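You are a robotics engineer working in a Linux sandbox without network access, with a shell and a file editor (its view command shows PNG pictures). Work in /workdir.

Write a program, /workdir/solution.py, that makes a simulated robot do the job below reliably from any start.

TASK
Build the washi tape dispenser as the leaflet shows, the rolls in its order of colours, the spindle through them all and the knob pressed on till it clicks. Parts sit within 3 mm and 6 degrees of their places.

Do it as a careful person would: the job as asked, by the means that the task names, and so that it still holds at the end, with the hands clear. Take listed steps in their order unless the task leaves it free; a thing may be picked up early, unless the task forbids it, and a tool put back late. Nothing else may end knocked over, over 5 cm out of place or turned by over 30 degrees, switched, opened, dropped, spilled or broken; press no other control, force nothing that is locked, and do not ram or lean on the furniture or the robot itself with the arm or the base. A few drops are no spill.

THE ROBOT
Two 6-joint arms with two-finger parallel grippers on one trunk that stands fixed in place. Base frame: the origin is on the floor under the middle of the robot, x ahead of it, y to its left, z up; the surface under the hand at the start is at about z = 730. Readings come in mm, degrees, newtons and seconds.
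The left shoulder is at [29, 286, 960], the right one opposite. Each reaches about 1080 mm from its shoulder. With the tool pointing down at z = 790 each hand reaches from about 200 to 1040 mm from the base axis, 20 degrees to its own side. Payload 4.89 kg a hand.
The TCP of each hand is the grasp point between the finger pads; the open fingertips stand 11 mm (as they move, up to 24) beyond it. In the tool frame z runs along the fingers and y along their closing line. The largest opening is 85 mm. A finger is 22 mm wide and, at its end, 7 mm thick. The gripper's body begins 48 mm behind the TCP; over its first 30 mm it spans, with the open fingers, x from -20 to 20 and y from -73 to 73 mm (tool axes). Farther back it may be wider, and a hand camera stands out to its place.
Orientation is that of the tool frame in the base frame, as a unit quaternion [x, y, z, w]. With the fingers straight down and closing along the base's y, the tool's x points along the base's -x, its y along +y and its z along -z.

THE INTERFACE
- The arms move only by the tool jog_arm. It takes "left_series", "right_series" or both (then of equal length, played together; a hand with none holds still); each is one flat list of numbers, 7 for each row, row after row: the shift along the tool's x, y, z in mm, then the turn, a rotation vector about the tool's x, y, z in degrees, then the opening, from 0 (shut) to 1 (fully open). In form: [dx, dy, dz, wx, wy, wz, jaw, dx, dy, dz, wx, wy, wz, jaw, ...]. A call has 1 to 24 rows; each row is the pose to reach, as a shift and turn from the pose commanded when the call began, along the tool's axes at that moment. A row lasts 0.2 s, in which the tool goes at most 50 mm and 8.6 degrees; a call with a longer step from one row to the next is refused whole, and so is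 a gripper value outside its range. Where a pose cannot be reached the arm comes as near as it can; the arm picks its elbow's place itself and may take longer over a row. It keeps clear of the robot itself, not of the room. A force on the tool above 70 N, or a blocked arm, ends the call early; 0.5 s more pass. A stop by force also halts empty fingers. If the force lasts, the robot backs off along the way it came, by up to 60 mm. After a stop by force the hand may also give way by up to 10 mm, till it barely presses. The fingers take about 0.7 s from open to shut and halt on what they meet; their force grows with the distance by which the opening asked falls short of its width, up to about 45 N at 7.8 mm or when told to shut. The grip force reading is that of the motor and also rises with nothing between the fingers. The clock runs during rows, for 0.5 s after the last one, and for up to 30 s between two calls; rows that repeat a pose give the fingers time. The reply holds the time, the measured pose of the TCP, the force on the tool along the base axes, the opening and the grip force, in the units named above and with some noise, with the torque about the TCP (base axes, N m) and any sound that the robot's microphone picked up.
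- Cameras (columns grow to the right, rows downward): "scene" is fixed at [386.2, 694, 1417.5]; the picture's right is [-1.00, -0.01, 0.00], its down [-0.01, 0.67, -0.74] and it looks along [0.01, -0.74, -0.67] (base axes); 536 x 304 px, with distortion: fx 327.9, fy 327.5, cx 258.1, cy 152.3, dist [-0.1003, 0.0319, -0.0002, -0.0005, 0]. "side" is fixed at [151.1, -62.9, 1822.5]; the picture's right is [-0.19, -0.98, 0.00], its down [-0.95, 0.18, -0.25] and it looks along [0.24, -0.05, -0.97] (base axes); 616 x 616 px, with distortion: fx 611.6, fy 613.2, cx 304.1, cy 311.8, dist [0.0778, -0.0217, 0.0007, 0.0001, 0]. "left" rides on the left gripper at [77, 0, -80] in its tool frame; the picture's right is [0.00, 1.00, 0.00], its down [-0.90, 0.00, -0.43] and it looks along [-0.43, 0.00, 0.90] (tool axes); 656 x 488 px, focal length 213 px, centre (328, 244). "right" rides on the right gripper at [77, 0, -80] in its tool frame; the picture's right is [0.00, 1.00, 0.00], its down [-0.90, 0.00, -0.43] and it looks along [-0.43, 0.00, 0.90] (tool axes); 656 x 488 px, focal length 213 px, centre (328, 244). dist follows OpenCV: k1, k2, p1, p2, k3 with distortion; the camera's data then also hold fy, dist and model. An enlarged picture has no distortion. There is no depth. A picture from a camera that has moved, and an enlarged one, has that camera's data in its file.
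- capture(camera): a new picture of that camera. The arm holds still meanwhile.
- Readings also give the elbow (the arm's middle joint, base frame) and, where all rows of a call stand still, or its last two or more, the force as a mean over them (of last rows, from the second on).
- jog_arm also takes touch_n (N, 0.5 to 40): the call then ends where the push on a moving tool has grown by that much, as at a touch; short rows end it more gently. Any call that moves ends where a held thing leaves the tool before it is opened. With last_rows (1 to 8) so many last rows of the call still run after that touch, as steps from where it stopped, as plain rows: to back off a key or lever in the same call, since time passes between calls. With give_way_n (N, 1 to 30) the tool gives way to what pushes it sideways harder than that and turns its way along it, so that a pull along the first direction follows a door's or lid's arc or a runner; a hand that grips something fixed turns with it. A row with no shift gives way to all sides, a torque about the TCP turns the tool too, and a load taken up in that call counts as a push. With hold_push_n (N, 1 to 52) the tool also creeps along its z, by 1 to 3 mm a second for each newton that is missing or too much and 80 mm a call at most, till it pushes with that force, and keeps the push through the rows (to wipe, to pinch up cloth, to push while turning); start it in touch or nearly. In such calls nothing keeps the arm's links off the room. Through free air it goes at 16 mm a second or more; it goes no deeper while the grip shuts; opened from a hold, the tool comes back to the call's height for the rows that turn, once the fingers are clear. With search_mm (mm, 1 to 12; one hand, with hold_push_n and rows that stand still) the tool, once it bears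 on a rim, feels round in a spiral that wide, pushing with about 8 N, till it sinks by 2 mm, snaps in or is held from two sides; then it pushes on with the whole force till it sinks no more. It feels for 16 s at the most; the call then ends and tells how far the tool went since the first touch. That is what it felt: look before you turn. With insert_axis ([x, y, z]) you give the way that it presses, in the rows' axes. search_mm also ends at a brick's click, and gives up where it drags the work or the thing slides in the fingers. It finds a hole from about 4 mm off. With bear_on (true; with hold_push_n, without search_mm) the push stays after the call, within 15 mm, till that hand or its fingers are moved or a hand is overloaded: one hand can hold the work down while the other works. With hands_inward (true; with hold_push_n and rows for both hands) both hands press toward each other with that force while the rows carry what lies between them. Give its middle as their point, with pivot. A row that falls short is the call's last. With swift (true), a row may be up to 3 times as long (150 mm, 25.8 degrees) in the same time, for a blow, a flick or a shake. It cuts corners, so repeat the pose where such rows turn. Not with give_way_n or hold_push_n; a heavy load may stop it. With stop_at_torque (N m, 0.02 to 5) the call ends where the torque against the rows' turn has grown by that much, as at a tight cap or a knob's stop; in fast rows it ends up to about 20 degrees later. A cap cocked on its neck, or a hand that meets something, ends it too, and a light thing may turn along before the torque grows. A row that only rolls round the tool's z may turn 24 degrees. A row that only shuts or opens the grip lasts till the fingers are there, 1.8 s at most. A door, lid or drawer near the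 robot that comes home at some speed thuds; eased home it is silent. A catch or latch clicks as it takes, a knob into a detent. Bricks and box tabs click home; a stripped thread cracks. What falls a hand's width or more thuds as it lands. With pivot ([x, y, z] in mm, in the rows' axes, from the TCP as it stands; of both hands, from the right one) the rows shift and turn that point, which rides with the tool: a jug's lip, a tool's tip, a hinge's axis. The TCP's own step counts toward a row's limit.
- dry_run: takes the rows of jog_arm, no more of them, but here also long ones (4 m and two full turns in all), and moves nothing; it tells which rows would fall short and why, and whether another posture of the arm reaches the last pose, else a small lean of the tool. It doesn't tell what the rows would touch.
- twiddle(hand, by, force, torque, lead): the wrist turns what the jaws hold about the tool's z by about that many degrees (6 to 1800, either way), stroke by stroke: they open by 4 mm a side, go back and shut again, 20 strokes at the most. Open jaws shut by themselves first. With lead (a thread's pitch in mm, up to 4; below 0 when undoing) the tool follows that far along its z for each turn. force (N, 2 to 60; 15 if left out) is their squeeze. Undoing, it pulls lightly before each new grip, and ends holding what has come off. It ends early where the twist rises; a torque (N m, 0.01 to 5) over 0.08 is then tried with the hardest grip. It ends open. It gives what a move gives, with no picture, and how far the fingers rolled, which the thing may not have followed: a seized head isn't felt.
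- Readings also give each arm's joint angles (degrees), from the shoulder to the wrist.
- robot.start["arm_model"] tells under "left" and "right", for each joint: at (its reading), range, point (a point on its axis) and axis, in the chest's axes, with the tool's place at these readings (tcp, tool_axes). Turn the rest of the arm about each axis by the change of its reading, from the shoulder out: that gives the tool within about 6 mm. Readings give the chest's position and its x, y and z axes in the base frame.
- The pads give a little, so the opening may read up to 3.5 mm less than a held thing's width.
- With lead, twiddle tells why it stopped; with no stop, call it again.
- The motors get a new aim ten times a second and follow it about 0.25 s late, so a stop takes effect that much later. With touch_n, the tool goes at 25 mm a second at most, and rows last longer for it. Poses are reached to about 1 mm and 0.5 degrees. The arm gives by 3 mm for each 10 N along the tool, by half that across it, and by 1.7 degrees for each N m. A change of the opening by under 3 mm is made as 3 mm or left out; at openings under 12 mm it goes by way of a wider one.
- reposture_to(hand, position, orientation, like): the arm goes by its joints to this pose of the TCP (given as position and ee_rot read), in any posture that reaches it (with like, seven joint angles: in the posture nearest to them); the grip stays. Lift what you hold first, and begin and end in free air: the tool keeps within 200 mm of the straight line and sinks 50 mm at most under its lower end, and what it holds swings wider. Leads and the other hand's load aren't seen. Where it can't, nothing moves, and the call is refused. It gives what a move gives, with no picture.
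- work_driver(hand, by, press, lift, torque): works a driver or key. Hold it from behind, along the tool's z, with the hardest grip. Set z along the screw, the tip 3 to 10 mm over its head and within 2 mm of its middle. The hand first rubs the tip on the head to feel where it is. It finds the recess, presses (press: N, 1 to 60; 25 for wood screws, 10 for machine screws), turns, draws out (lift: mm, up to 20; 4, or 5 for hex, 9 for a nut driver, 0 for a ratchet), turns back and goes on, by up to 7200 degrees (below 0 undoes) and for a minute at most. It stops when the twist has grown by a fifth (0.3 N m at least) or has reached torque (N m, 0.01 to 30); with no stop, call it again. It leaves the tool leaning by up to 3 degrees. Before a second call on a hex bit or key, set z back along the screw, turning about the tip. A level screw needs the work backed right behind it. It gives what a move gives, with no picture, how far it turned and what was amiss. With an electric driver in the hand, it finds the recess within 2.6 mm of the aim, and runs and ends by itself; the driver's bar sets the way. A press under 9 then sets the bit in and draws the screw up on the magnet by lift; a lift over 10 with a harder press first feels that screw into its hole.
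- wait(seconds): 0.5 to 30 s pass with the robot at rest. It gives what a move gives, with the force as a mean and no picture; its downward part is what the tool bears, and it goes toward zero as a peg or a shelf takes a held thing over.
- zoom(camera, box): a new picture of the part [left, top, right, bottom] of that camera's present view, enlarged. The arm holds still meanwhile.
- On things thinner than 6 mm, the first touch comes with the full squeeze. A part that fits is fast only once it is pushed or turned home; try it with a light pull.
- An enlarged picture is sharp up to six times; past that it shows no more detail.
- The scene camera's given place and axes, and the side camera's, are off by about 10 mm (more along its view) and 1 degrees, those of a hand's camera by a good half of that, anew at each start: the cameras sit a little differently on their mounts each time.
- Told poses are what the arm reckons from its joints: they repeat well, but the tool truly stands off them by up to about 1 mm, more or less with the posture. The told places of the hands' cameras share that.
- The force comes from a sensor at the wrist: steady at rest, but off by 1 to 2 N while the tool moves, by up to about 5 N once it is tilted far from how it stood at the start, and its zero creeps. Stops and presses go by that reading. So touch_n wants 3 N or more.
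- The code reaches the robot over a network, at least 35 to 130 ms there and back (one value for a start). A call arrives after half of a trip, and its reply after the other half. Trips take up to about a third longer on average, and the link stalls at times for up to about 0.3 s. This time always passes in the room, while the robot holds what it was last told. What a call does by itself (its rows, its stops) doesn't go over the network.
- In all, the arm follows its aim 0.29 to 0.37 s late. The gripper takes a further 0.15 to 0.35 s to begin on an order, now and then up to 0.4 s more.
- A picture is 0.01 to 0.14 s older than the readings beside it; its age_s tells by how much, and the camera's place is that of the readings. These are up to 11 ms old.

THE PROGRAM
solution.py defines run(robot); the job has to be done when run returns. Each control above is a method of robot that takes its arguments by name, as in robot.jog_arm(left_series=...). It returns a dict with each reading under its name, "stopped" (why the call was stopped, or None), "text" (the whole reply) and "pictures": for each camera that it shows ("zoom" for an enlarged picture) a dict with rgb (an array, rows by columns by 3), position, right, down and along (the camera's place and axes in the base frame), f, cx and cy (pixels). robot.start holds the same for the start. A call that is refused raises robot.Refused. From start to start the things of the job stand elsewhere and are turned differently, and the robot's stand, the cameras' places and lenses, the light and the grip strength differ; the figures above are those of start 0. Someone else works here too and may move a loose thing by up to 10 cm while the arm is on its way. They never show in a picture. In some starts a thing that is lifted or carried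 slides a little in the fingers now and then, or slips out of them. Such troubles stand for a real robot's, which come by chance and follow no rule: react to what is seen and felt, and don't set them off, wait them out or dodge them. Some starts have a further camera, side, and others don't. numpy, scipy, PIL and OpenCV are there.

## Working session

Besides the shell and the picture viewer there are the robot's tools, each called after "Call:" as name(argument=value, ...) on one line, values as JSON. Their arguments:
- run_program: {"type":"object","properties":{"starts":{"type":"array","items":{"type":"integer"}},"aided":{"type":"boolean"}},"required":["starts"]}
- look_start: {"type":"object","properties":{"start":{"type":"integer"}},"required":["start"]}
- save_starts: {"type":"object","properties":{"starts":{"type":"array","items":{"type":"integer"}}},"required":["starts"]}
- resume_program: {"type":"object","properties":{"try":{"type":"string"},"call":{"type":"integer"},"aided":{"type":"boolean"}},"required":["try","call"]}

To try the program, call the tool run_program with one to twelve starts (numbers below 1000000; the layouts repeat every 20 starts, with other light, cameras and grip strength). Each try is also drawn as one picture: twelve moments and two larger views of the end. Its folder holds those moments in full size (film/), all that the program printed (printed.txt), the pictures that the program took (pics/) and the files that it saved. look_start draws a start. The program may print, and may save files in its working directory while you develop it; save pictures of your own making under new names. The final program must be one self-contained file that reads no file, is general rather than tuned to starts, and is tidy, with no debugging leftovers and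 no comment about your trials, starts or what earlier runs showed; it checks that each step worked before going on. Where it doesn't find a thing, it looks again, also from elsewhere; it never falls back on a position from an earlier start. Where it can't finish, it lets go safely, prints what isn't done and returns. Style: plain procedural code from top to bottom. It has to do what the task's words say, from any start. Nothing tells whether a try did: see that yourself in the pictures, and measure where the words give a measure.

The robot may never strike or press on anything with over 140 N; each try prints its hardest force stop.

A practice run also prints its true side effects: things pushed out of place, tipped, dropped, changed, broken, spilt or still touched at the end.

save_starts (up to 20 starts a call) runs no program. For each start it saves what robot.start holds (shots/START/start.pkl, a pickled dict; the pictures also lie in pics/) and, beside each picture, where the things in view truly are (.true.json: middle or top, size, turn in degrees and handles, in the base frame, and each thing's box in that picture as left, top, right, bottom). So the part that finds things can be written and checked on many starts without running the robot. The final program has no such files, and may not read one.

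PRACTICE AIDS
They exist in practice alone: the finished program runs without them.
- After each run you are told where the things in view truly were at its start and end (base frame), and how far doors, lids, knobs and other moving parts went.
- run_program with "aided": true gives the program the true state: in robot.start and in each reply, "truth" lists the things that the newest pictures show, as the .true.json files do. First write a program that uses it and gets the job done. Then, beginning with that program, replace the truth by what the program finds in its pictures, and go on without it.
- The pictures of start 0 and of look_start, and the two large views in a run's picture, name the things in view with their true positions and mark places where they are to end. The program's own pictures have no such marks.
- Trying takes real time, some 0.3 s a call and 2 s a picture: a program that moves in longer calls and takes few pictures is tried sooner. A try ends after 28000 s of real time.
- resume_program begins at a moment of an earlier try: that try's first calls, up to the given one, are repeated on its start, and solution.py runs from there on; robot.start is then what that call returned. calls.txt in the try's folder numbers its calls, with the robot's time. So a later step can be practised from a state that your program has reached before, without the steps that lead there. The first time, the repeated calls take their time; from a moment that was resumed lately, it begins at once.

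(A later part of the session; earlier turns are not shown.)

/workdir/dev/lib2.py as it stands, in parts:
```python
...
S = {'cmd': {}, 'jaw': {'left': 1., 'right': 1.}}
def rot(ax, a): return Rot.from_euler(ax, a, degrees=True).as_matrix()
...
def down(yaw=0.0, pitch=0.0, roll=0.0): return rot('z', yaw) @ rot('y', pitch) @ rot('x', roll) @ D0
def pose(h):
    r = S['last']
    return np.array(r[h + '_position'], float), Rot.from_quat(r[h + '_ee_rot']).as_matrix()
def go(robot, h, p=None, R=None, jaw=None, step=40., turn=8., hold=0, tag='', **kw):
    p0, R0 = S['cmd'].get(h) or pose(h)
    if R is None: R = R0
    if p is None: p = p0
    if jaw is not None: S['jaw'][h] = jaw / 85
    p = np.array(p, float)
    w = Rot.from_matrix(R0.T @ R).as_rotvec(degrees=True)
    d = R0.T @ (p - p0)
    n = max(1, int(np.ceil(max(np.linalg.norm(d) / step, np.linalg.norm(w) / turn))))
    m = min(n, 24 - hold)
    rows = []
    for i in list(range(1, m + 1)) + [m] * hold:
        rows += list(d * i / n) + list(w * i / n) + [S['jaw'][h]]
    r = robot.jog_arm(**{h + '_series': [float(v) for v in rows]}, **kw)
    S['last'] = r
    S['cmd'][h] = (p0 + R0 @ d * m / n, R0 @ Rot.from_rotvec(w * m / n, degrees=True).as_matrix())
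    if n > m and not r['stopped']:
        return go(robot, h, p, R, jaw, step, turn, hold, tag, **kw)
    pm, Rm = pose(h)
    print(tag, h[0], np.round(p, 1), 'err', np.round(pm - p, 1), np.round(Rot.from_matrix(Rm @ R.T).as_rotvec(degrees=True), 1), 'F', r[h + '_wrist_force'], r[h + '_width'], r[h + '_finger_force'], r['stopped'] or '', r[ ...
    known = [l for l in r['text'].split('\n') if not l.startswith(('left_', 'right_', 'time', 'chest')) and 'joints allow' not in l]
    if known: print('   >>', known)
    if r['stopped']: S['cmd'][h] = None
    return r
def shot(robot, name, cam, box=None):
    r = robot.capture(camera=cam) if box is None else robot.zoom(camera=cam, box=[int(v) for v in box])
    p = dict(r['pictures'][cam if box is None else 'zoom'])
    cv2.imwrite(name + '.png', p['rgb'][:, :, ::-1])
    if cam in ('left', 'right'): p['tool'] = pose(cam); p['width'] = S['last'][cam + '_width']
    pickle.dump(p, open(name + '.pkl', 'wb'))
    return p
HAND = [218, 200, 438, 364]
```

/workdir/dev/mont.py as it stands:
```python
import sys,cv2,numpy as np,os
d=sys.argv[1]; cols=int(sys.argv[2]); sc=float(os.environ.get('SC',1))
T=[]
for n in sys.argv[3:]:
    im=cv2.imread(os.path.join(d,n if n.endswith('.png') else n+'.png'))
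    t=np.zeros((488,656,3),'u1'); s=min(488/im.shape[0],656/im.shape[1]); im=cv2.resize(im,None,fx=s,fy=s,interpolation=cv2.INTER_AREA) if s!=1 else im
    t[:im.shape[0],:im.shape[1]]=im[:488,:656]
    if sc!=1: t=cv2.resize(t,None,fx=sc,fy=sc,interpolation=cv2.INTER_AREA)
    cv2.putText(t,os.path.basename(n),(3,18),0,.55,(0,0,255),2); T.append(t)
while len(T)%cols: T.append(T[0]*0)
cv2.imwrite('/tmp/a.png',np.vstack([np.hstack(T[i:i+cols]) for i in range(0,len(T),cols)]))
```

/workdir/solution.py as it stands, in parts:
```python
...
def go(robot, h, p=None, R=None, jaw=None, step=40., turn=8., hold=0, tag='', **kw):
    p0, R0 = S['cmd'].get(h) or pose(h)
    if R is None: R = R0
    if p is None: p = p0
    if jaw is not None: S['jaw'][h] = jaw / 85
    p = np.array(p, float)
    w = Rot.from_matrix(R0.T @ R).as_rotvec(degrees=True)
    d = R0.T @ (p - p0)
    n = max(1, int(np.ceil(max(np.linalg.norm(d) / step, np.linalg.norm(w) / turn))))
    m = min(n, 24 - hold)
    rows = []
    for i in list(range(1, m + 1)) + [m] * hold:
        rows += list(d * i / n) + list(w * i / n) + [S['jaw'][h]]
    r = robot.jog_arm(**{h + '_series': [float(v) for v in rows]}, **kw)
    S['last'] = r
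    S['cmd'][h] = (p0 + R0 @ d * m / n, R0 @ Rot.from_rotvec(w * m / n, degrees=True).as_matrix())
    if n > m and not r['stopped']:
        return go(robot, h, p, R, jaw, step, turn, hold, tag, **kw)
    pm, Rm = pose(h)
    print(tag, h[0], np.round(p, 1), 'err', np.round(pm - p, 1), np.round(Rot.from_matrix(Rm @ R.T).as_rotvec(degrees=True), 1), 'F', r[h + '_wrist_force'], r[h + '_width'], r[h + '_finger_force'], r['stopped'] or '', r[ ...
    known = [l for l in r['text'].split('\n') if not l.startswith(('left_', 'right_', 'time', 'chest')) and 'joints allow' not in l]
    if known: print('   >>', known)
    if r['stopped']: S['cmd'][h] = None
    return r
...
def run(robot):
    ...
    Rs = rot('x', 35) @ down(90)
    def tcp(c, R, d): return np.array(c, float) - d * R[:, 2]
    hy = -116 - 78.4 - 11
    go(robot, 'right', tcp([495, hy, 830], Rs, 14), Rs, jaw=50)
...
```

Call:
run_program(starts=[0])

```text
start 0: the program ran to its end; ended at 63 s after 43 calls; force stops 1, the hardest at 92 N; side effects: wd spindle is still touched; picture: runs/006_start0/film.png
truly, at the start (base frame, mm): white cheek middle [370.0, 100.0, 766.0], turned 0.0 degrees; white cheek middle [290.0, 100.0, 766.0], turned 0.0 degrees; pink washi roll middle [222.0, -333.0, 745.0], turned 62.0 degrees; orange washi roll middle [330.0, -347.0, 745.0], turned -132.0 degrees; yellow washi roll middle [267.0, -491.0, 745.0], turned 124.0 degrees; green washi roll middle [408.0, -489.0, 745.0], turned 144.0 degrees; teal washi roll middle [522.0, -363.0, 745.0], turned -1.0 degrees; blue washi roll middle [398.0, -284.0, 745.0], turned 2.0 degrees; purple washi roll middle [238.0, -405.0, 745.0], turned 24.0 degrees; wooden spindle middle [495.0, -116.0, 756.0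], turned -81.0 degrees; gold front bar middle [250.0, 258.0, 744.0], turned -117.0 degrees; wooden back rail middle [505.0, 125.0, 751.0], turned -90.0 degrees; red end knob middle [368.0, 275.0, 746.0], turned 122.0 degrees; dispenser leaflet middle [714.0, -77.0, 863.0], turned -75.0 degrees; shut green tin middle [607.0, 375.0, 740.0], turned -85.0 degrees; shut purple tin middle [500.0, 380.0, 740.0], turned -78.0 degrees
truly, at the end (base frame, mm): white cheek middle [364.0, -195.0, 774.0], turned 90.0 degrees; white cheek middle [365.0, -43.0, 774.0], turned 90.0 degrees; pink washi roll middle [222.0, -333.0, 745.0], turned 62.0 degrees; orange washi roll middle [330.0, -347.0, 745.0], turned -132.0 degrees; yellow washi roll middle [267.0, -491.0, 745.0], turned 124.0 degrees; green washi roll middle [408.0, -489.0, 745.0], turned 144.0 degrees; teal washi roll middle [522.0, -363.0, 745.0], turned -1.0 degrees; blue washi roll middle [398.0, -284.0, 745.0], turned 2.0 degrees; purple washi roll middle [238.0, -405.0, 745.0], turned 24.0 degrees; wooden spindle middle [364.0, -284.0, 764.0], turned -59.0 degrees; gold front bar middle [250.0, 258.0, 744.0], turned -117.0 degrees; wooden back rail middle [505.0, 125.0, 751.0], turned -90.0 degrees; red end knob middle [368.0, 275.0, 746.0], turned 122.0 degrees; dispenser base middle [364.0, -119.0, 752.0], turned -90.0 degrees; green project board middle [385.0, -120.0, 738.0], turned -90.0 degrees; shut purple tin middle [500.0, 380.0, 740.0], turned -78.0 degrees
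stopped in row 3 (right hand): the force on the tool changed by as much as was asked; the commanded pose now lies on the row's line, as far along as the tool got"]
 r [ 365.2 -379.3  790.9] err [ 0.1 -0.2 -0.8] [0. 0. 0.] F [-0.5, 0.1, 0.9] 50.3 0.1  54.4
 r [ 365.  -258.   841.5] err [-0.9  0.3 -0.4] [-0.2  0.1  0.2] F [-0.5, -0.3, 1.1] 50.3 0.0  55.8
 r [ 365. -235.  850.] err [-0.4  0.2 -0.8] [0.  0.2 0.1] F [0.0, 0.2, -0.5] 0.0 36.4  57.5
 r [ 365. -235.  793.] err [ 0.9  0.5 12.7] [0.  0.2 0.1] F [-0.9, -0.9, 4.8] 0.0 36.3 stopped in row 2 (right hand): the force on the tool passed its limit at 92 N (the readings are from after the stop); the commanded pose is now the measured one 58.8
   >> ['stops so far: 1, the hardest at 92 N', 'stopped in row 2 (right hand): the force on the tool passed its limit at 92 N (the readings are from after the stop); the commanded pose is now the measured one']
fence r [ 365. -220.  793.] err [  1.  -14.2  12.8] [0. 0. 0.] F [-0.2, 0.0, 1.8] 0.0 36.2 stopped in row 3 (right hand): the force on the tool changed by as much as was asked; the commanded pose now lies on the row's line, as far along as the tool got 59.9
   >> ['stops so far: 1, the hardest at 92 N', "stopped in row 3 (right hand): the force on the tool changed by as much as was asked; the commanded pose now lies on the row's line, as far along as the tool got"]
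 l [363.1 279.9 842.1] err [10.1 -6.3 13.5] [3.9 5.1 3.9] F [2.2, -0.9, -0.9] 50.0 0.2  61.5
   >> ["left hand out of reach, approached as far as the arm can: row 5 (row 5: the arm would meet the robot's body; short by 18.0 mm and 7.0 degrees)", 'stops so far: 1, the hardest at 92 N']
{'stopped': None, 'text': "left hand would fall short: row 1, 2 (row 1: the arm would meet the robot's body; short by 67.0 mm and 0.0 degrees; no clear posture reaches the last pose from here; it does with the tool turned by [20.0, 23.0, 0.0] degrees about the base axes)", 'left hand would fall short': "row 1, 2 (row 1: the arm would meet the robot's body; short by 67.0 mm and 0.0 degrees; no clear posture reaches the last pose from here; it does with the tool turned by [20.0, 23.0, 0.0] degrees about the base axes)", 'pictures': {}}
 l [368.  268.  842.1] err [ 4.9  5.5 13.4] [  -4.2    6.9 -129.6] F [2.0, -0.3, 0.1] 50.0 0.0  62.4
   >> ["left hand out of reach, approached as far as the arm can: row 1 (row 1: the arm would meet the robot's body; short by 1.0 mm and 6.0 degrees)", 'stops so far: 1, the hardest at 92 N']
```

```bash
cd /workdir; d=$(ls -d runs/* | tail -1); grep -v ">>" $d/printed.txt | cut -c1-150 | head -32; SC=0.7 python3 dev/mont.py $d 3 c0 c1 s0 s1 s2 film/$(ls $d/film | tail -1)
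```

```text
 r [ 450. -420.  950.] err [-0.7 -0.6 -0.2] [ 0.2 -0.1  0. ] F [0.2, 0.6, -0.3] 85.1 0.1  1.7
 l [370. 100. 860.] err [0.  0.2 0.1] [ 0.3 -0.2 -0.2] F [0.4, 0.1, -0.2] 30.3 0.0  4.7
 l [370. 100. 800.] err [ 0.  -0.6  0.2] [ 0.2 -0.1 -0. ] F [0.9, 0.9, -0.4] 30.3 0.1  6.0
grip l [370. 100. 800.] err [-0.1  0.3  0. ] [ 0.2 -0.1 -0. ] F [0.9, 1.3, -1.2] 8.1 45.0  7.6
 l [370. 100. 870.] err [ 0.2 -0.1 -0.1] [ 0.2 -0.1 -0. ] F [0.9, 0.6, -0.7] 8.1 44.4  9.1
 l [ 365.  -196.5  870. ] err [-0.8 -0.6 -0.2] [-0.2  0.1 -0.1] F [0.6, -0.1, -1.0] 8.1 45.3  12.2
 l [ 365.  -196.5  822. ] err [ 0.1 -0.2 -0.4] [ 0.   0.1 -0.2] F [0.6, 0.7, -1.2] 8.1 44.3  13.7
ins l [ 365.  -196.5  803. ] err [-0.1  0.1  5.2] [ 0.   0.1 -0.2] F [0.7, 0.0, -0.4] 8.1 45.2 stopped in row 10 (left hand): the force on the tool ch
 l [ 364.9 -196.4  808.2] err [0. 0. 0.] [0. 0. 0.] F [0.7, -0.1, -0.9] 20.0 0.0  17.8
 l [ 365.  -196.5  880. ] err [-0.3  0.6  0.1] [0. 0. 0.] F [0.2, 0.1, -0.6] 20.0 0.0  18.8
 l [290. 100. 860.] err [-1.5  0.2 -0.2] [-0.2 -0.   0.2] F [0.2, 0.5, -0.6] 30.0 0.0  21.9
 l [290. 100. 800.] err [-0.7 -0.4 -1. ] [0.1 0.1 0.2] F [0.6, 0.2, -0.3] 30.0 0.1  23.3
grip l [290. 100. 800.] err [-0.7 -0.4 -0.9] [-0.   0.   0.2] F [1.3, 0.3, -0.4] 8.1 44.8  24.8
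 l [290. 100. 870.] err [-0.9 -0.1  0. ] [0.1 0.1 0.2] F [0.4, 0.5, -1.2] 8.1 45.1  26.2
 l [365.  -43.5 870. ] err [-0.8  0.  -0.2] [-0.1  0.1  0. ] F [0.3, 0.8, -1.4] 8.1 45.2  29.3
 l [365.  -43.5 822. ] err [-0.7 -0.3 -0.6] [-0.1  0.1 -0.1] F [0.4, 0.9, -1.0] 8.1 44.8  30.7
ins l [365.  -43.5 803. ] err [-0.1 -0.4 12.5] [-0.1 -0.1 -0. ] F [1.7, -0.3, -1.4] 8.1 44.2 stopped in row 6 (left hand): the force on the tool chang
 l [364.9 -43.9 815.5] err [0. 0. 0.] [0. 0. 0.] F [0.2, 0.3, -0.5] 20.0 0.1  33.9
 l [365.  -43.5 880. ] err [-0.5  0.1  0.7] [ 0.  -0.1  0. ] F [0.6, 0.3, -0.7] 20.0 0.1  35.0
 l [420. 250. 900.] err [-2.1  0.2  1.1] [-0.3  0.1  0.5] F [1.2, 0.6, -0.6] 59.9 0.1  37.2
 r [ 495.  -213.4  841.5] err [-0.5  0.2  0.1] [0.2 0.  0.2] F [-0.3, 0.0, 0.8] 50.3 0.1  40.4
 r [ 495.  -213.4  767.5] err [-0.2 -0.5  0.3] [0.2 0.1 0. ] F [-0.5, 0.4, 1.6] 50.3 0.1  42.0
grip r [ 495.  -213.4  767.5] err [-0.3 -0.5  0. ] [0.1 0.1 0.2] F [0.0, 0.6, 1.6] 34.0 43.2  44.1
 r [ 495.  -213.4  811.5] err [-0.3 -0.4 -0.1] [-0.   0.1  0.1] F [-0.4, 0.1, -0.1] 34.0 43.9  45.3
 r [ 495.  -396.5  811.5] err [-0.1 -0.6  0.3] [-0.   0.1  0.1] F [0.0, 0.3, 0.2] 34.0 43.8  47.1
 r [ 365.  -396.5  790. ] err [-0.2  0.1  0.5] [-0.   0.1  0.1] F [-0.3, 0.2, 0.2] 34.0 43.7  48.9
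 r [ 365.  -328.5  790. ] err [ -0.1 -51.1   0.2] [-0.   0.1  0.1] F [-0.4, -2.4, 0.5] 34.0 43.2 stopped in row 6 (right hand): the force on the tool 
 r [ 365.  -238.5  790. ] err [ 1.00e-01 -1.41e+02  5.00e-01] [0.1 0.1 0.1] F [0.1, -2.4, 0.8] 34.0 43.7 stopped in row 3 (right hand): the force on t
 r [ 365.  -216.5  790. ] err [   0.2 -162.8    0.9] [-0.1 -0.1 -0.1] F [-1.0, -3.1, 0.8] 34.0 43.6 stopped in row 3 (right hand): the force on the to
 r [ 365.2 -379.3  790.9] err [ 0.1 -0.2 -0.8] [0. 0. 0.] F [-0.5, 0.1, 0.9] 50.3 0.1  54.4
 r [ 365.  -258.   841.5] err [-0.9  0.3 -0.4] [-0.2  0.1  0.2] F [-0.5, -0.3, 1.1] 50.3 0.0  55.8
 r [ 365. -235.  850.] err [-0.4  0.2 -0.8] [0.  0.2 0.1] F [0.0, 0.2, -0.5] 0.0 36.4  57.5
```

View /tmp/a.png

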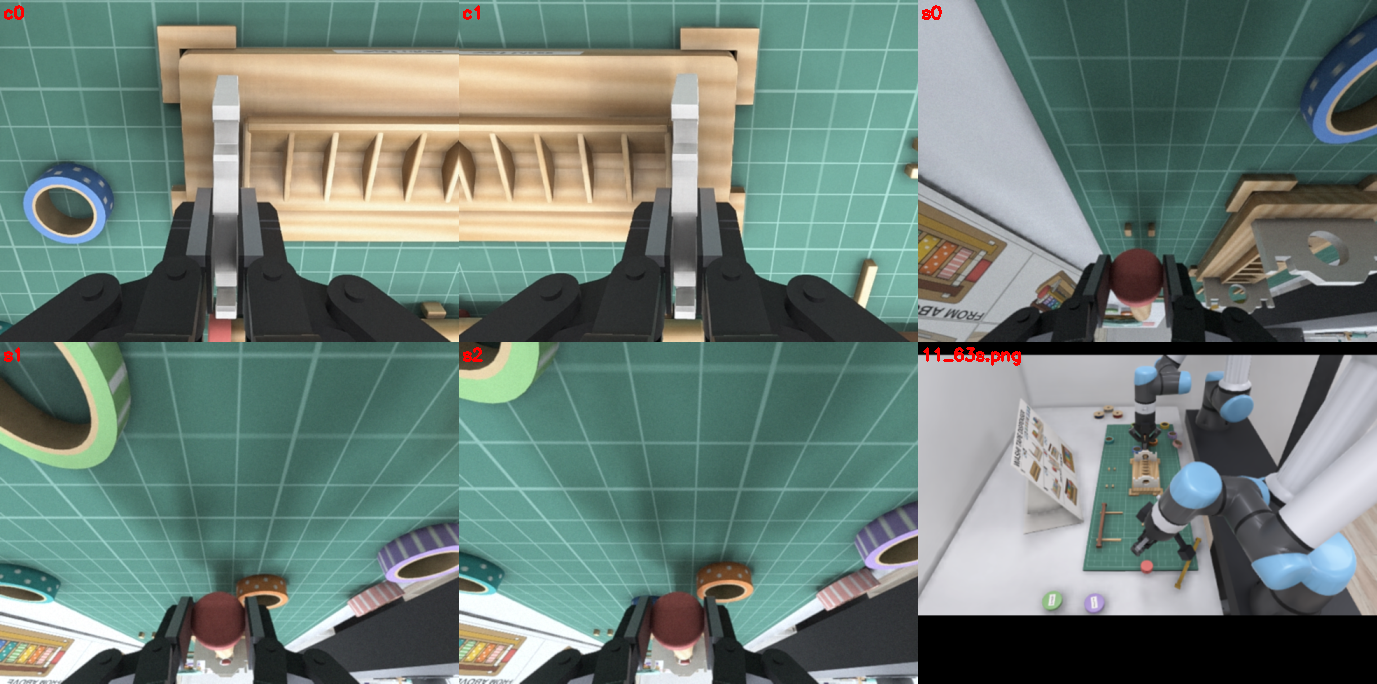

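```bash
cd /workdir; python3 - <<'EOF'
import cv2,numpy as np
T=[cv2.resize(cv2.imread(f'runs/006_start0/{n}.png')[330:488,230:400],None,fx=3,fy=3,interpolation=cv2.INTER_CUBIC) for n in ('s0','s1','s2')]
cv2.imwrite('/tmp/a.png',np.hstack(T))
EOF
ls runs/006_start0/film; sed -n 20,36p runs/006_start0/calls.txt | tr '\n' ';'
```

```text
00_0s.png
01_6s.png
02_12s.png
03_18s.png
04_23s.png
05_29s.png
06_40s.png
07_45s.png
08_51s.png
09_56s.png
10_62s.png
11_63s.png
20 33.9 s jog_arm;21 35.0 s jog_arm;22 37.2 s jog_arm;23 40.4 s jog_arm;24 42.0 s jog_arm;25 44.1 s jog_arm;26 45.3 s jog_arm;27 45.4 s zoom;28 47.1 s jog_arm;29 48.9 s jog_arm;30 49.0 s zoom;31 50.7 s jog_arm;32 51.8 s jog_arm;33 53.0 s jog_arm;34 53.1 s zoom;35 54.4 s jog_arm;36 55.8 s jog_arm;
```

View /tmp/a.png

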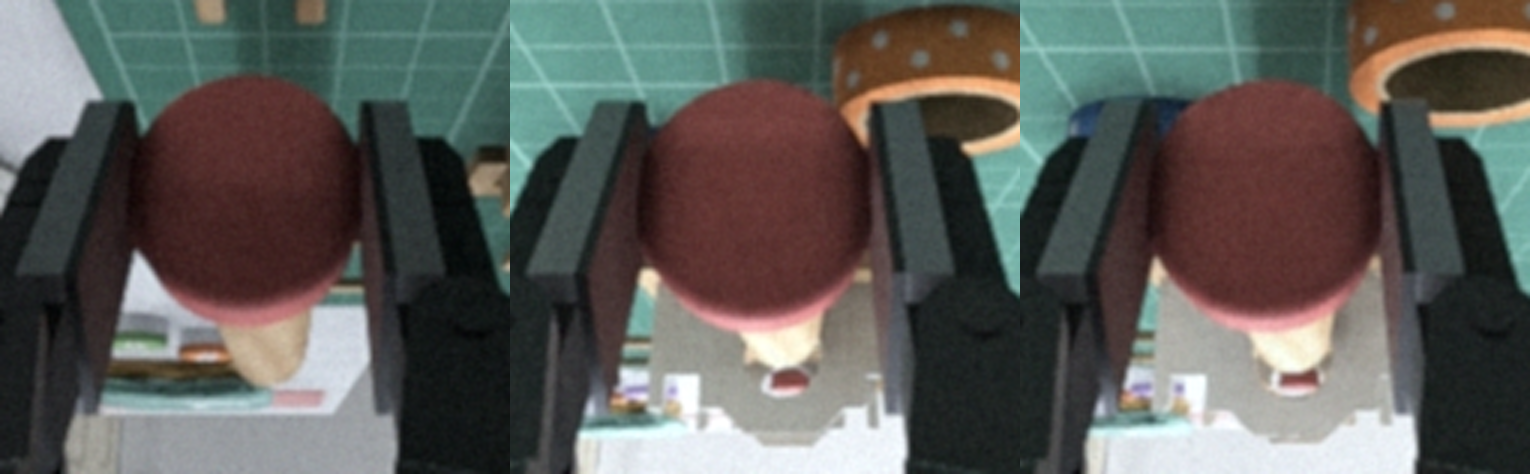

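```bash
cd /workdir
python3 - <<'EOF'
s=open('dev/lib2.py').read()
s=s.replace("r['stopped'] or '', r['time'])","(r['stopped'] or '')[:12], r['time'])").replace("('left_', 'right_', 'time', 'chest')","('left_', 'right_', 'time', 'chest', 'stop')")
s=s.replace("if r['stopped']: S","if r['stopped'] or 'out of reach' in r['text']: S")
s+='''def tcp(c, R, d): return np.array(c, float) - d * R[:, 2]
'''
open('dev/lib2.py','w').write(s)
EOF
cat dev/lib2.py > solution.py; cat >> solution.py <<'EOF'
def run(robot):
    S['last'] = robot.start
    bx, by = 365, -119.5
    go(robot, 'left', [450, 250, 900], down(-90), jaw=60)
    Rs = rot('x', 20) @ down(-90)
    go(robot, 'right', tcp([495, -154, 830], Rs, 12), Rs, jaw=45)
    go(robot, 'right', tcp([495, -154, 756], Rs, 12), step=15)
    go(robot, 'right', jaw=0, tag='grip')
    go(robot, 'right', tcp([495, -154, 800], Rs, 12), step=15)
    shot(robot, 's0', 'right', [118, 0, 538, 364])
    y0 = by - 80.5 - 131.6
    go(robot, 'right', tcp([495, y0 - 5, 800], Rs, 12))
    go(robot, 'right', tcp([bx, y0 - 5, 778.5], Rs, 12), hold=2)
    shot(robot, 's1', 'right', [118, 0, 538, 364])
    go(robot, 'right', tcp([bx, y0 + 114, 778.5], Rs, 12), step=5, touch_n=6)
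    go(robot, 'right', jaw=45)
    shot(robot, 's2', 'right', [118, 0, 538, 364])
    go(robot, 'right', tcp([bx, y0 + 114, 830], Rs, 12))
    # the spindle has no rolls to rest in here
    shot(robot, 's3', 'right', [118, 0, 538, 364])
EOF
python3 - <<'EOF'
s=open('/workdir/solution.py').read()
i=s.index("    go(robot, 'right', tcp([bx, y0 + 114, 778.5]")
s=s[:i].replace("-154","-181").replace("131.6","158.6")+'''    go(robot, 'right', tcp([bx, y0 + 60, 778.5], Rs, 12), step=5, touch_n=6)
    go(robot, 'right', tcp([bx, y0 + 143, 778.5], Rs, 12), step=5, touch_n=6)
    shot(robot, 's2', 'right', [118, 0, 538, 364])
    go(robot, 'right', jaw=45)
    go(robot, 'right', tcp([bx, y0 + 143, 840], Rs, 12))
    shot(robot, 's3', 'right', [118, 0, 538, 364])
    go(robot, 'right', [bx, by - 80.5 - 29 - 12, 840], down(90), jaw=50)
    go(robot, 'right', [bx, by - 80.5 - 29 - 12, 788], step=5, touch_n=5)
    go(robot, 'right', jaw=0)
    shot(robot, 's4', 'right', HAND)
    go(robot, 'right', [bx, by - 80.5 - 9, 787], step=2, touch_n=6, tag='home')
    Rk = down(-90, -30)
    go(robot, 'left', tcp([368, 275, 830], Rk, 14), Rk, jaw=50)
    print(S['last']['left_joint angles'])
    shot(robot, 'k0', 'left')
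'''
open('/workdir/solution.py','w').write(s)
EOF
```

```text
(no output)
```

Call:
resume_program(try="runs/006_start0", call=21)

```text
start 0: the program ran to its end; ended at 76 s after 22 calls; force stops 0; side effects: wd spindle is still touched; picture: runs/007_start0/film.png
truly, at the start (base frame, mm): white cheek middle [370.0, 100.0, 766.0], turned 0.0 degrees; white cheek middle [290.0, 100.0, 766.0], turned 0.0 degrees; pink washi roll middle [222.0, -333.0, 745.0], turned 62.0 degrees; orange washi roll middle [330.0, -347.0, 745.0], turned -132.0 degrees; yellow washi roll middle [267.0, -491.0, 745.0], turned 124.0 degrees; green washi roll middle [408.0, -489.0, 745.0], turned 144.0 degrees; teal washi roll middle [522.0, -363.0, 745.0], turned -1.0 degrees; blue washi roll middle [398.0, -284.0, 745.0], turned 2.0 degrees; purple washi roll middle [238.0, -405.0, 745.0], turned 24.0 degrees; wooden spindle middle [495.0, -116.0, 756.0], turned -81.0 degrees; gold front bar middle [250.0, 258.0, 744.0], turned -117.0 degrees; wooden back rail middle [505.0, 125.0, 751.0], turned -90.0 degrees; red end knob middle [368.0, 275.0, 746.0], turned 122.0 degrees; dispenser leaflet middle [714.0, -77.0, 863.0], turned -75.0 degrees; shut green tin middle [607.0, 375.0, 740.0], turned -85.0 degrees; shut purple tin middle [500.0, 380.0, 740.0], turned -78.0 degrees
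truly, at the end (base frame, mm): white cheek middle [365.0, -196.0, 774.0], turned 90.0 degrees; white cheek middle [365.0, -43.0, 774.0], turned 90.0 degrees; pink washi roll middle [222.0, -333.0, 745.0], turned 62.0 degrees; orange washi roll middle [330.0, -347.0, 745.0], turned -132.0 degrees; yellow washi roll middle [267.0, -491.0, 745.0], turned 124.0 degrees; green washi roll middle [408.0, -489.0, 745.0], turned 144.0 degrees; teal washi roll middle [522.0, -363.0, 745.0], turned -1.0 degrees; blue washi roll middle [398.0, -284.0, 745.0], turned 2.0 degrees; purple washi roll middle [238.0, -405.0, 745.0], turned 24.0 degrees; wooden spindle middle [365.0, -126.0, 779.0], turned -1.0 degrees; gold front bar middle [250.0, 258.0, 744.0], turned -117.0 degrees; wooden back rail middle [505.0, 125.0, 751.0], turned -90.0 degrees; red end knob middle [368.0, 275.0, 746.0], turned 122.0 degrees; dispenser base middle [365.0, -119.0, 752.0], turned -90.0 degrees; green project board middle [385.0, -120.0, 738.0], turned -90.0 degrees; shut purple tin middle [500.0, 380.0, 740.0], turned -78.0 degrees
 l [450. 250. 900.] err [-0.5  0.9 -0.1] [-0.2  0.4  0.3] F [-0.6, -0.5, -0.7] 59.9 0.1  38.0
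 r [ 495.  -185.1  841.3] err [0.1 0.8 0.4] [0.  0.3 0.3] F [-0.7, -0.3, 0.5] 45.1 0.0  41.0
 r [ 495.  -185.1  767.3] err [-0.1  0.4  0.5] [ 0.1 -0.1 -0. ] F [-0.2, -0.1, 1.1] 45.1 0.1  42.7
grip r [ 495.  -185.1  767.3] err [0.  0.3 0.8] [ 0.1 -0.2 -0.1] F [0.3, 0.3, 1.8] 23.7 44.8  44.8
 r [ 495.  -185.1  811.3] err [-0.2  0.   0.4] [ 0.  -0.2 -0. ] F [-0.2, 0.0, -0.4] 23.7 44.2  46.0
 r [ 495.  -367.7  811.3] err [-0.4 -0.1  0. ] [ 0.1 -0.2 -0.1] F [-0.4, 0.7, -0.5] 23.7 45.1  47.8
 r [ 365.  -367.7  789.8] err [ 0.2 -0.2 -0.1] [ 0.  -0.1 -0.1] F [0.1, -0.2, 0.0] 23.7 45.2  49.6
 r [ 365.  -302.7  789.8] err [ 0.  -0.3  0.1] [ 0.  -0.2 -0. ] F [-0.9, -0.3, 0.4] 23.7 44.6  52.9
 r [ 365.  -219.7  789.8] err [-0.2 -3.9  0.6] [ 0.  -0.2 -0. ] F [-0.4, 0.0, 0.8] 23.7 44.9 stopped in r 57.2
 r [ 364.8 -223.6  790.4] err [0. 0. 0.] [0. 0. 0.] F [-0.4, 0.0, 0.3] 45.1 0.1  58.7
 r [ 365.  -219.7  851.3] err [ 0.   0.3 -0.3] [-0.  -0.1 -0.1] F [-0.4, -0.3, 0.0] 45.1 0.0  59.8
 r [ 365. -241.  840.] err [0.4 0.3 0. ] [0.1 0.2 0. ] F [-0.4, 0.2, 0.1] 50.0 0.1  65.1
 r [ 365. -241.  788.] err [ 0.1  0.2 -0.7] [ 0.1  0.2 -0.2] F [-0.1, 0.1, 0.1] 50.0 0.0  68.0
 r [ 365. -241.  788.] err [ 0.1  0.2 -0.6] [ 0.2  0.2 -0.2] F [-0.2, -0.3, 0.6] 33.7 44.6  69.4
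home r [ 365. -209.  787.] err [ 0.  -1.8 -0.2] [ 0.2  0.2 -0.2] F [-0.8, -0.6, 1.2] 33.7 45.3 stopped in r 73.8
 l [368.  282.  842.1] err [-1.2 -0.5  0.9] [-0.2  0.3  0.3] F [1.8, 0.1, 0.2] 50.0 0.1  75.5
[-22.7, -9.0, 0.0, 150.2, 128.5, 62.4, -115.4]
```

```bash
cd /workdir; d=$(ls -d runs/* | tail -1); echo $d; SC=0.7 python3 dev/mont.py $d 3 s0 s1 s2 s3 s4 k0
```

```text
runs/007_start0
```

View /tmp/a.png

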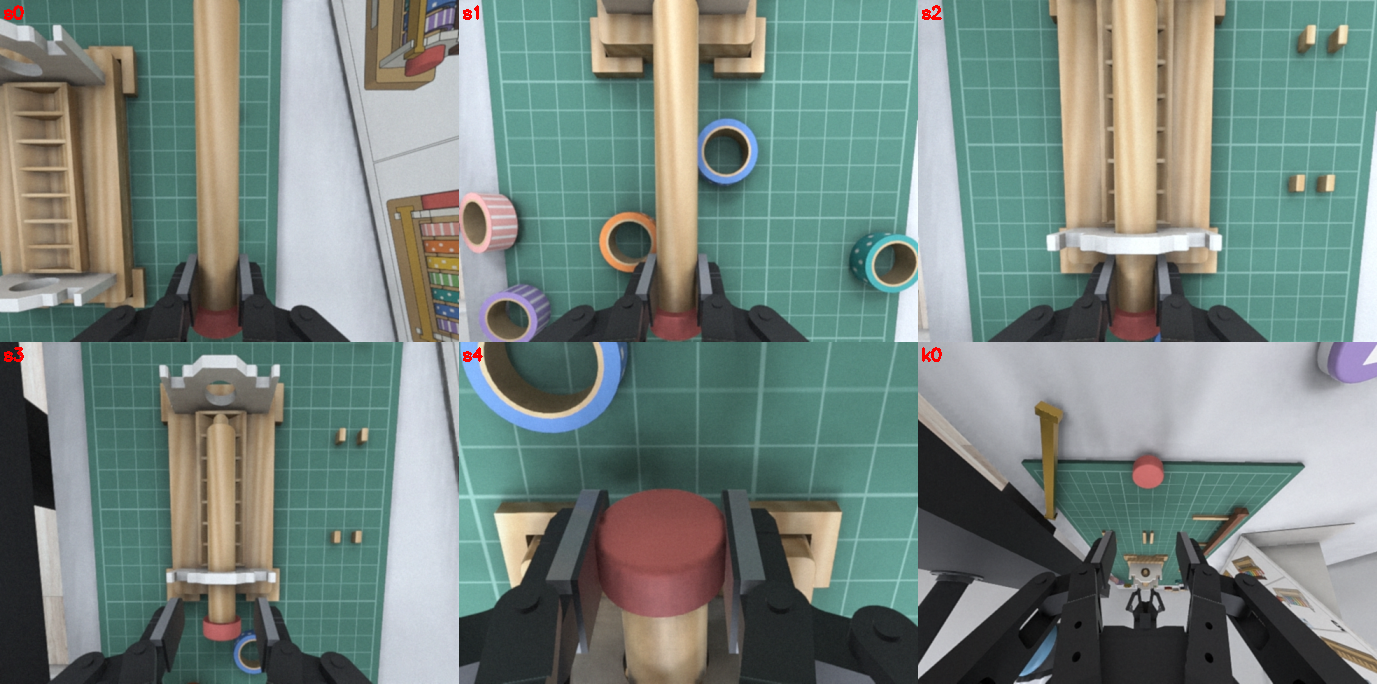

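```bash
cd /workdir; tail -3 runs/007_start0/calls.txt
cat dev/lib2.py > solution.py; cat >> solution.py <<'EOF'
def run(robot):
    S['last'] = robot.start
    bx, by = 365, -119.3
    S['jaw']['right'] = 0; S['jaw']['left'] = 50 / 85
    Rk = down(-90, -30)
    K = np.array([368, 275, 746.])
    kt = np.array([-3., 0, 19.5])
    go(robot, 'left', K - Rk @ kt + [0, 0, 25], Rk)
    go(robot, 'left', K - Rk @ kt, step=4, touch_n=4)
    go(robot, 'left', jaw=0, tag='grip')
    kt = Rk.T @ (K - pose('left')[0]); print(kt)
    go(robot, 'left', K - Rk @ kt + [0, 0, 90])
    shot(robot, 'k1', 'left', HAND)
    go(robot, 'left', [400, 150, 860], down(0))
    Rp = down(90, 60)
    go(robot, 'left', np.array([bx, by + 130, 850]) - Rp @ kt, Rp)
    print(S['last']['left_joint angles'])
    shot(robot, 'k2', 'right', [238, 300, 418, 440])
    go(robot, 'left', np.array([bx, by + 105, 778]) - Rp @ kt, hold=2)
    shot(robot, 'k3', 'left', [188, 150, 468, 364])
    go(robot, 'left', np.array([bx, by + 88, 778]) - Rp @ kt, step=1.5, touch_n=4)
    shot(robot, 'k4', 'left', [188, 150, 468, 364])
    pl = pose('left')[0]; pr = pose('right')[0]
    print('knob centre', pl + Rp @ kt - [bx, by, 0])
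    for k in range(1, 10):
        F = 5. * k
        C = lambda R: R @ np.diag([.15, .15, .3]) @ R.T
        go(robot, 'right', pr + C(down(90)) @ [0, F, 0], tag='R')
        r = go(robot, 'left', pl + C(Rp) @ [0, -F, 0], tag='L')
        print('   knob', np.round(pose('left')[0] + Rp @ kt - [bx, by, 0], 1), 'right', r['right_position'], r['right_wrist_force'])
        if 'click' in r['text']: print(r['text'], list(r)); break
    shot(robot, 'k5', 'left', [188, 150, 468, 364])
EOF
```

```text
41 73.8 s jog_arm
42 75.5 s jog_arm
43 75.5 s capture
```

Call:
resume_program(try="runs/007_start0", call=43)

```text
start 0: the program ran to its end; ended at 108 s after 31 calls; force stops 0; side effects: wd cheek1 is still touched; wd spindle is still touched; wd knob is still touched; picture: runs/008_start0/film.png
truly, at the start (base frame, mm): white cheek middle [370.0, 100.0, 766.0], turned 0.0 degrees; white cheek middle [290.0, 100.0, 766.0], turned 0.0 degrees; pink washi roll middle [222.0, -333.0, 745.0], turned 62.0 degrees; orange washi roll middle [330.0, -347.0, 745.0], turned -132.0 degrees; yellow washi roll middle [267.0, -491.0, 745.0], turned 124.0 degrees; green washi roll middle [408.0, -489.0, 745.0], turned 144.0 degrees; teal washi roll middle [522.0, -363.0, 745.0], turned -1.0 degrees; blue washi roll middle [398.0, -284.0, 745.0], turned 2.0 degrees; purple washi roll middle [238.0, -405.0, 745.0], turned 24.0 degrees; wooden spindle middle [495.0, -116.0, 756.0], turned -81.0 degrees; gold front bar middle [250.0, 258.0, 744.0], turned -117.0 degrees; wooden back rail middle [505.0, 125.0, 751.0], turned -90.0 degrees; red end knob middle [368.0, 275.0, 746.0], turned 122.0 degrees; dispenser leaflet middle [714.0, -77.0, 863.0],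 turned -75.0 degrees; shut green tin middle [607.0, 375.0, 740.0], turned -85.0 degrees; shut purple tin middle [500.0, 380.0, 740.0], turned -78.0 degrees
truly, at the end (base frame, mm): white cheek middle [365.0, -197.0, 774.0], turned 90.0 degrees; white cheek middle [365.0, -47.0, 775.0], turned 90.0 degrees; pink washi roll middle [222.0, -333.0, 745.0], turned 62.0 degrees; orange washi roll middle [330.0, -347.0, 745.0], turned -132.0 degrees; yellow washi roll middle [267.0, -491.0, 745.0], turned 124.0 degrees; green washi roll middle [408.0, -489.0, 745.0], turned 144.0 degrees; teal washi roll middle [522.0, -363.0, 745.0], turned -1.0 degrees; blue washi roll middle [398.0, -284.0, 745.0], turned 2.0 degrees; purple washi roll middle [238.0, -405.0, 745.0], turned 24.0 degrees; wooden spindle middle [365.0, -132.0, 778.0], turned 151.0 degrees; gold front bar middle [250.0, 258.0, 744.0], turned -117.0 degrees; wooden back rail middle [505.0, 125.0, 751.0], turned -90.0 degrees; red end knob middle [365.0, -35.0, 778.0], turned -8.0 degrees; dispenser base middle [365.0, -121.0, 752.0], turned -90.0 degrees; green project board middle [385.0, -120.0, 738.0], turned -90.0 degrees; dispenser leaflet middle [714.0, -77.0, 863.0], turned -75.0 degrees
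  -0.8  0. ] [0. 0. 0.] F [0.0, -0.2, 2.7] 33.7 44.4  92.9
L l [365.3 -16.7 789.8] err [ 0.   0.2 -0.5] [0.1 0.  0.1] F [2.4, -0.1, -2.1] 33.7 44.5  93.8
   knob [-2.000e-01  8.720e+01  7.769e+02] right [365.1, -218.0, 787.6] [0.1, 0.0, 2.7]
R r [ 365.1 -216.5  787.6] err [-0.1 -1.  -0.1] [-0.1  0.1  0. ] F [-0.2, -2.0, 3.2] 33.7 44.7  94.6
L l [365.3 -18.  789.5] err [0. 1. 0.] [0.3 0.1 0.1] F [2.8, 2.6, -1.7] 33.7 45.0  95.5
   knob [-2.000e-01  8.670e+01  7.771e+02] right [365.0, -217.4, 787.5] [-0.1, -1.6, 3.3]
R r [ 365.1 -215.8  787.6] err [ 0.1 -0.9  0.1] [-0.1  0.1  0. ] F [-0.4, -1.8, 3.5] 33.7 44.5  96.3
L l [365.3 -19.3 789.1] err [0.  2.2 0.4] [0.3 0.  0.1] F [2.8, 5.6, 1.0] 33.7 44.4  97.2
   knob [-2.000e-01  8.660e+01  7.771e+02] right [365.2, -216.6, 787.7] [0.0, -1.6, 3.4]
R r [ 365.1 -215.   787.6] err [ 0.  -1.   0.2] [-0.2 -0.   0. ] F [-0.2, -3.3, 3.7] 33.7 44.2  98.0
L l [365.3 -20.6 788.8] err [-0.1  2.9  0.6] [ 0.4 -0.   0.1] F [2.1, 8.0, 2.2] 33.7 44.2  98.9
   knob [-3.00e-01  8.60e+01  7.77e+02] right [365.1, -216.0, 787.8] [0.1, -2.7, 3.7]
R r [ 365.1 -214.2  787.6] err [-0.1 -1.8  0.2] [-0.2 -0.   0. ] F [-0.1, -4.6, 3.5] 33.7 44.1  99.7
L l [365.3 -22.  788.5] err [-0.1  4.1  0.8] [0.4 0.  0.2] F [2.2, 12.8, 4.8] 33.7 44.7  100.6
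   knob [-3.000e-01  8.580e+01  7.769e+02] right [365.0, -216.1, 787.8] [0.0, -5.2, 3.8]
R r [ 365.1 -213.5  787.6] err [-0.1 -2.7  0.2] [-0.3  0.   0. ] F [-0.1, -8.5, 3.8] 33.7 44.6  101.5
L l [365.3 -23.3 788.2] err [0.  5.2 1.2] [0.5 0.  0.4] F [2.3, 16.0, 5.1] 33.7 44.4  102.3
   knob [-2.00e-01  8.56e+01  7.77e+02] right [365.0, -216.2, 787.8] [-0.1, -9.0, 3.6]
R r [ 365.1 -212.8  787.6] err [-0.2 -3.4  0.2] [-0.3  0.   0. ] F [0.1, -12.3, 4.2] 33.7 44.5  103.2
L l [365.3 -24.6 787.8] err [-0.1  6.1  1.6] [0.6 0.1 0.3] F [2.2, 19.5, 6.1] 33.7 44.3  104.0
   knob [-3.00e-01  8.52e+01  7.77e+02] right [364.9, -216.3, 787.8] [-0.1, -12.6, 4.2]
R r [ 365.1 -212.   787.6] err [-0.2 -4.3  0.2] [-0.4  0.1 -0.1] F [0.0, -15.8, 4.1] 33.7 44.5  104.9
L l [365.3 -25.9 787.5] err [0. 7. 2.] [0.6 0.1 0.3] F [2.1, 23.0, 8.4] 33.7 44.8  105.7
   knob [-2.000e-01  8.480e+01  7.771e+02] right [364.9, -216.3, 787.8] [0.0, -16.3, 3.7]
R r [ 365.1 -211.2  787.6] err [-0.2 -5.1  0.1] [-0.6  0.1 -0.2] F [0.2, -19.2, 4.2] 33.7 44.0  106.6
L l [365.3 -27.2 787.2] err [0.1 8.1 2.5] [0.7 0.1 0.2] F [2.1, 26.1, 9.4] 33.7 44.0  107.4
   knob [-1.000e-01  8.460e+01  7.773e+02] right [364.8, -216.4, 787.7] [0.1, -19.8, 4.4]
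```

```bash
cd /workdir; d=$(ls -d runs/* | tail -1); echo $d; cut -c1-140 $d/printed.txt | head -24; SC=0.7 python3 dev/mont.py $d 3 k1 k2 k3 k4 k5
```

```text
runs/008_start0
 l [368.  287.3 786.4] err [-0.4 -0.3  0.2] [0.3 0.2 0.2] F [2.1, -0.6, -0.9] 50.0 0.0  75.5
 l [368.  287.3 761.4] err [-0.5 -0.   0.1] [0.3 0.2 0.2] F [1.0, -0.5, 0.3] 50.0 0.0  77.6
grip l [368.  287.3 761.4] err [-0.5  0.1  0.2] [0.3 0.3 0.3] F [1.1, -0.4, -0.5] 33.7 44.8  79.5
[-2.93871501  0.5        19.7099963 ]
 l [367.5 287.4 851.6] err [-0.3  0.1  0.2] [0.3 0.3 0.3] F [2.9, 0.6, -1.5] 33.7 44.7  80.7
 l [400. 150. 860.] err [ 0.  -0.3 -0.1] [ 0.1  0.1 -0.2] F [1.0, 1.0, -0.1] 33.7 44.8  83.8
 l [365.5  26.3 862.4] err [-0.1 -0.7 -0.8] [0.2 0.2 0.1] F [2.5, -0.4, -1.4] 33.7 45.1  87.3
[9.2, 24.9, 0.0, 146.9, 187.2, 31.5, 108.0]
 l [365.5   1.3 790.4] err [-0.2  0.1 -0.7] [0.1 0.  0.1] F [2.9, -0.7, -1.5] 33.7 45.1  88.8
 l [365.5 -15.7 790.4] err [-0.2  0.3 -0.3] [0.2 0.2 0.1] F [2.8, -0.8, -1.9] 33.7 44.7  92.0
knob centre [-2.000e-01  8.830e+01  7.777e+02]
R r [ 365.1 -217.2  787.6] err [ 0.  -0.8  0. ] [0. 0. 0.] F [0.0, -0.2, 2.7] 33.7 44.4  92.9
L l [365.3 -16.7 789.8] err [ 0.   0.2 -0.5] [0.1 0.  0.1] F [2.4, -0.1, -2.1] 33.7 44.5  93.8
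   knob [-2.000e-01  8.720e+01  7.769e+02] right [365.1, -218.0, 787.6] [0.1, 0.0, 2.7]
R r [ 365.1 -216.5  787.6] err [-0.1 -1.  -0.1] [-0.1  0.1  0. ] F [-0.2, -2.0, 3.2] 33.7 44.7  94.6
L l [365.3 -18.  789.5] err [0. 1. 0.] [0.3 0.1 0.1] F [2.8, 2.6, -1.7] 33.7 45.0  95.5
   knob [-2.000e-01  8.670e+01  7.771e+02] right [365.0, -217.4, 787.5] [-0.1, -1.6, 3.3]
R r [ 365.1 -215.8  787.6] err [ 0.1 -0.9  0.1] [-0.1  0.1  0. ] F [-0.4, -1.8, 3.5] 33.7 44.5  96.3
L l [365.3 -19.3 789.1] err [0.  2.2 0.4] [0.3 0.  0.1] F [2.8, 5.6, 1.0] 33.7 44.4  97.2
   knob [-2.000e-01  8.660e+01  7.771e+02] right [365.2, -216.6, 787.7] [0.0, -1.6, 3.4]
R r [ 365.1 -215.   787.6] err [ 0.  -1.   0.2] [-0.2 -0.   0. ] F [-0.2, -3.3, 3.7] 33.7 44.2  98.0
L l [365.3 -20.6 788.8] err [-0.1  2.9  0.6] [ 0.4 -0.   0.1] F [2.1, 8.0, 2.2] 33.7 44.2  98.9
   knob [-3.00e-01  8.60e+01  7.77e+02] right [365.1, -216.0, 787.8] [0.1, -2.7, 3.7]
R r [ 365.1 -214.2  787.6] err [-0.1 -1.8  0.2] [-0.2 -0.   0. ] F [-0.1, -4.6, 3.5] 33.7 44.1  99.7
```

View /tmp/a.png

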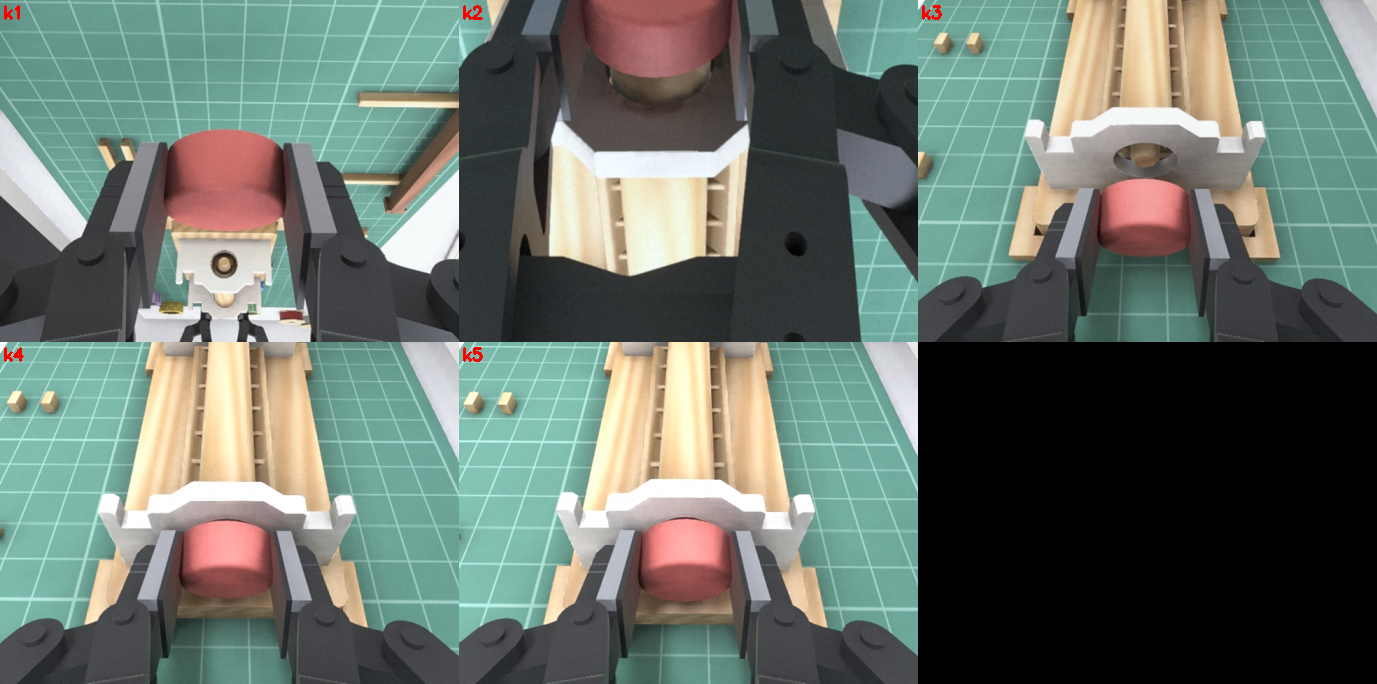

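```bash
cd /workdir; python3 - <<'EOF'
s=open('solution.py').read()
s=s.replace("    Rk = down(-90, -30)\n","""    go(robot, 'right', jaw=45)
    go(robot, 'right', pose('right')[0] + [0, -8, 0])
    go(robot, 'right', jaw=0)
    go(robot, 'right', pose('right')[0] + [0, 9, 0], step=1.5, touch_n=4, tag='home')
    Rk = down(-90, -30)
""")
s=s.replace("by + 88, 778","by + 90, 778").replace("np.round(pose('left')[0] + Rp @ kt - [bx, by, 0], 1)","np.round(pose('left')[0] + Rp @ kt - [bx, by, 778], 1)")
s=s.replace("    shot(robot, 'k5'","    go(robot, 'left', pl)\n    go(robot, 'right', pr)\n    go(robot, 'left', jaw=50)\n    go(robot, 'right', jaw=50)\n    go(robot, 'left', pl + [0, 20, 30])\n    shot(robot, 'k5'")
s=s.replace("    print(tag, h[0]","    if tag != 'R': print(tag, h[0]")
open('solution.py','w').write(s)
EOF
```

```text
(no output)
```

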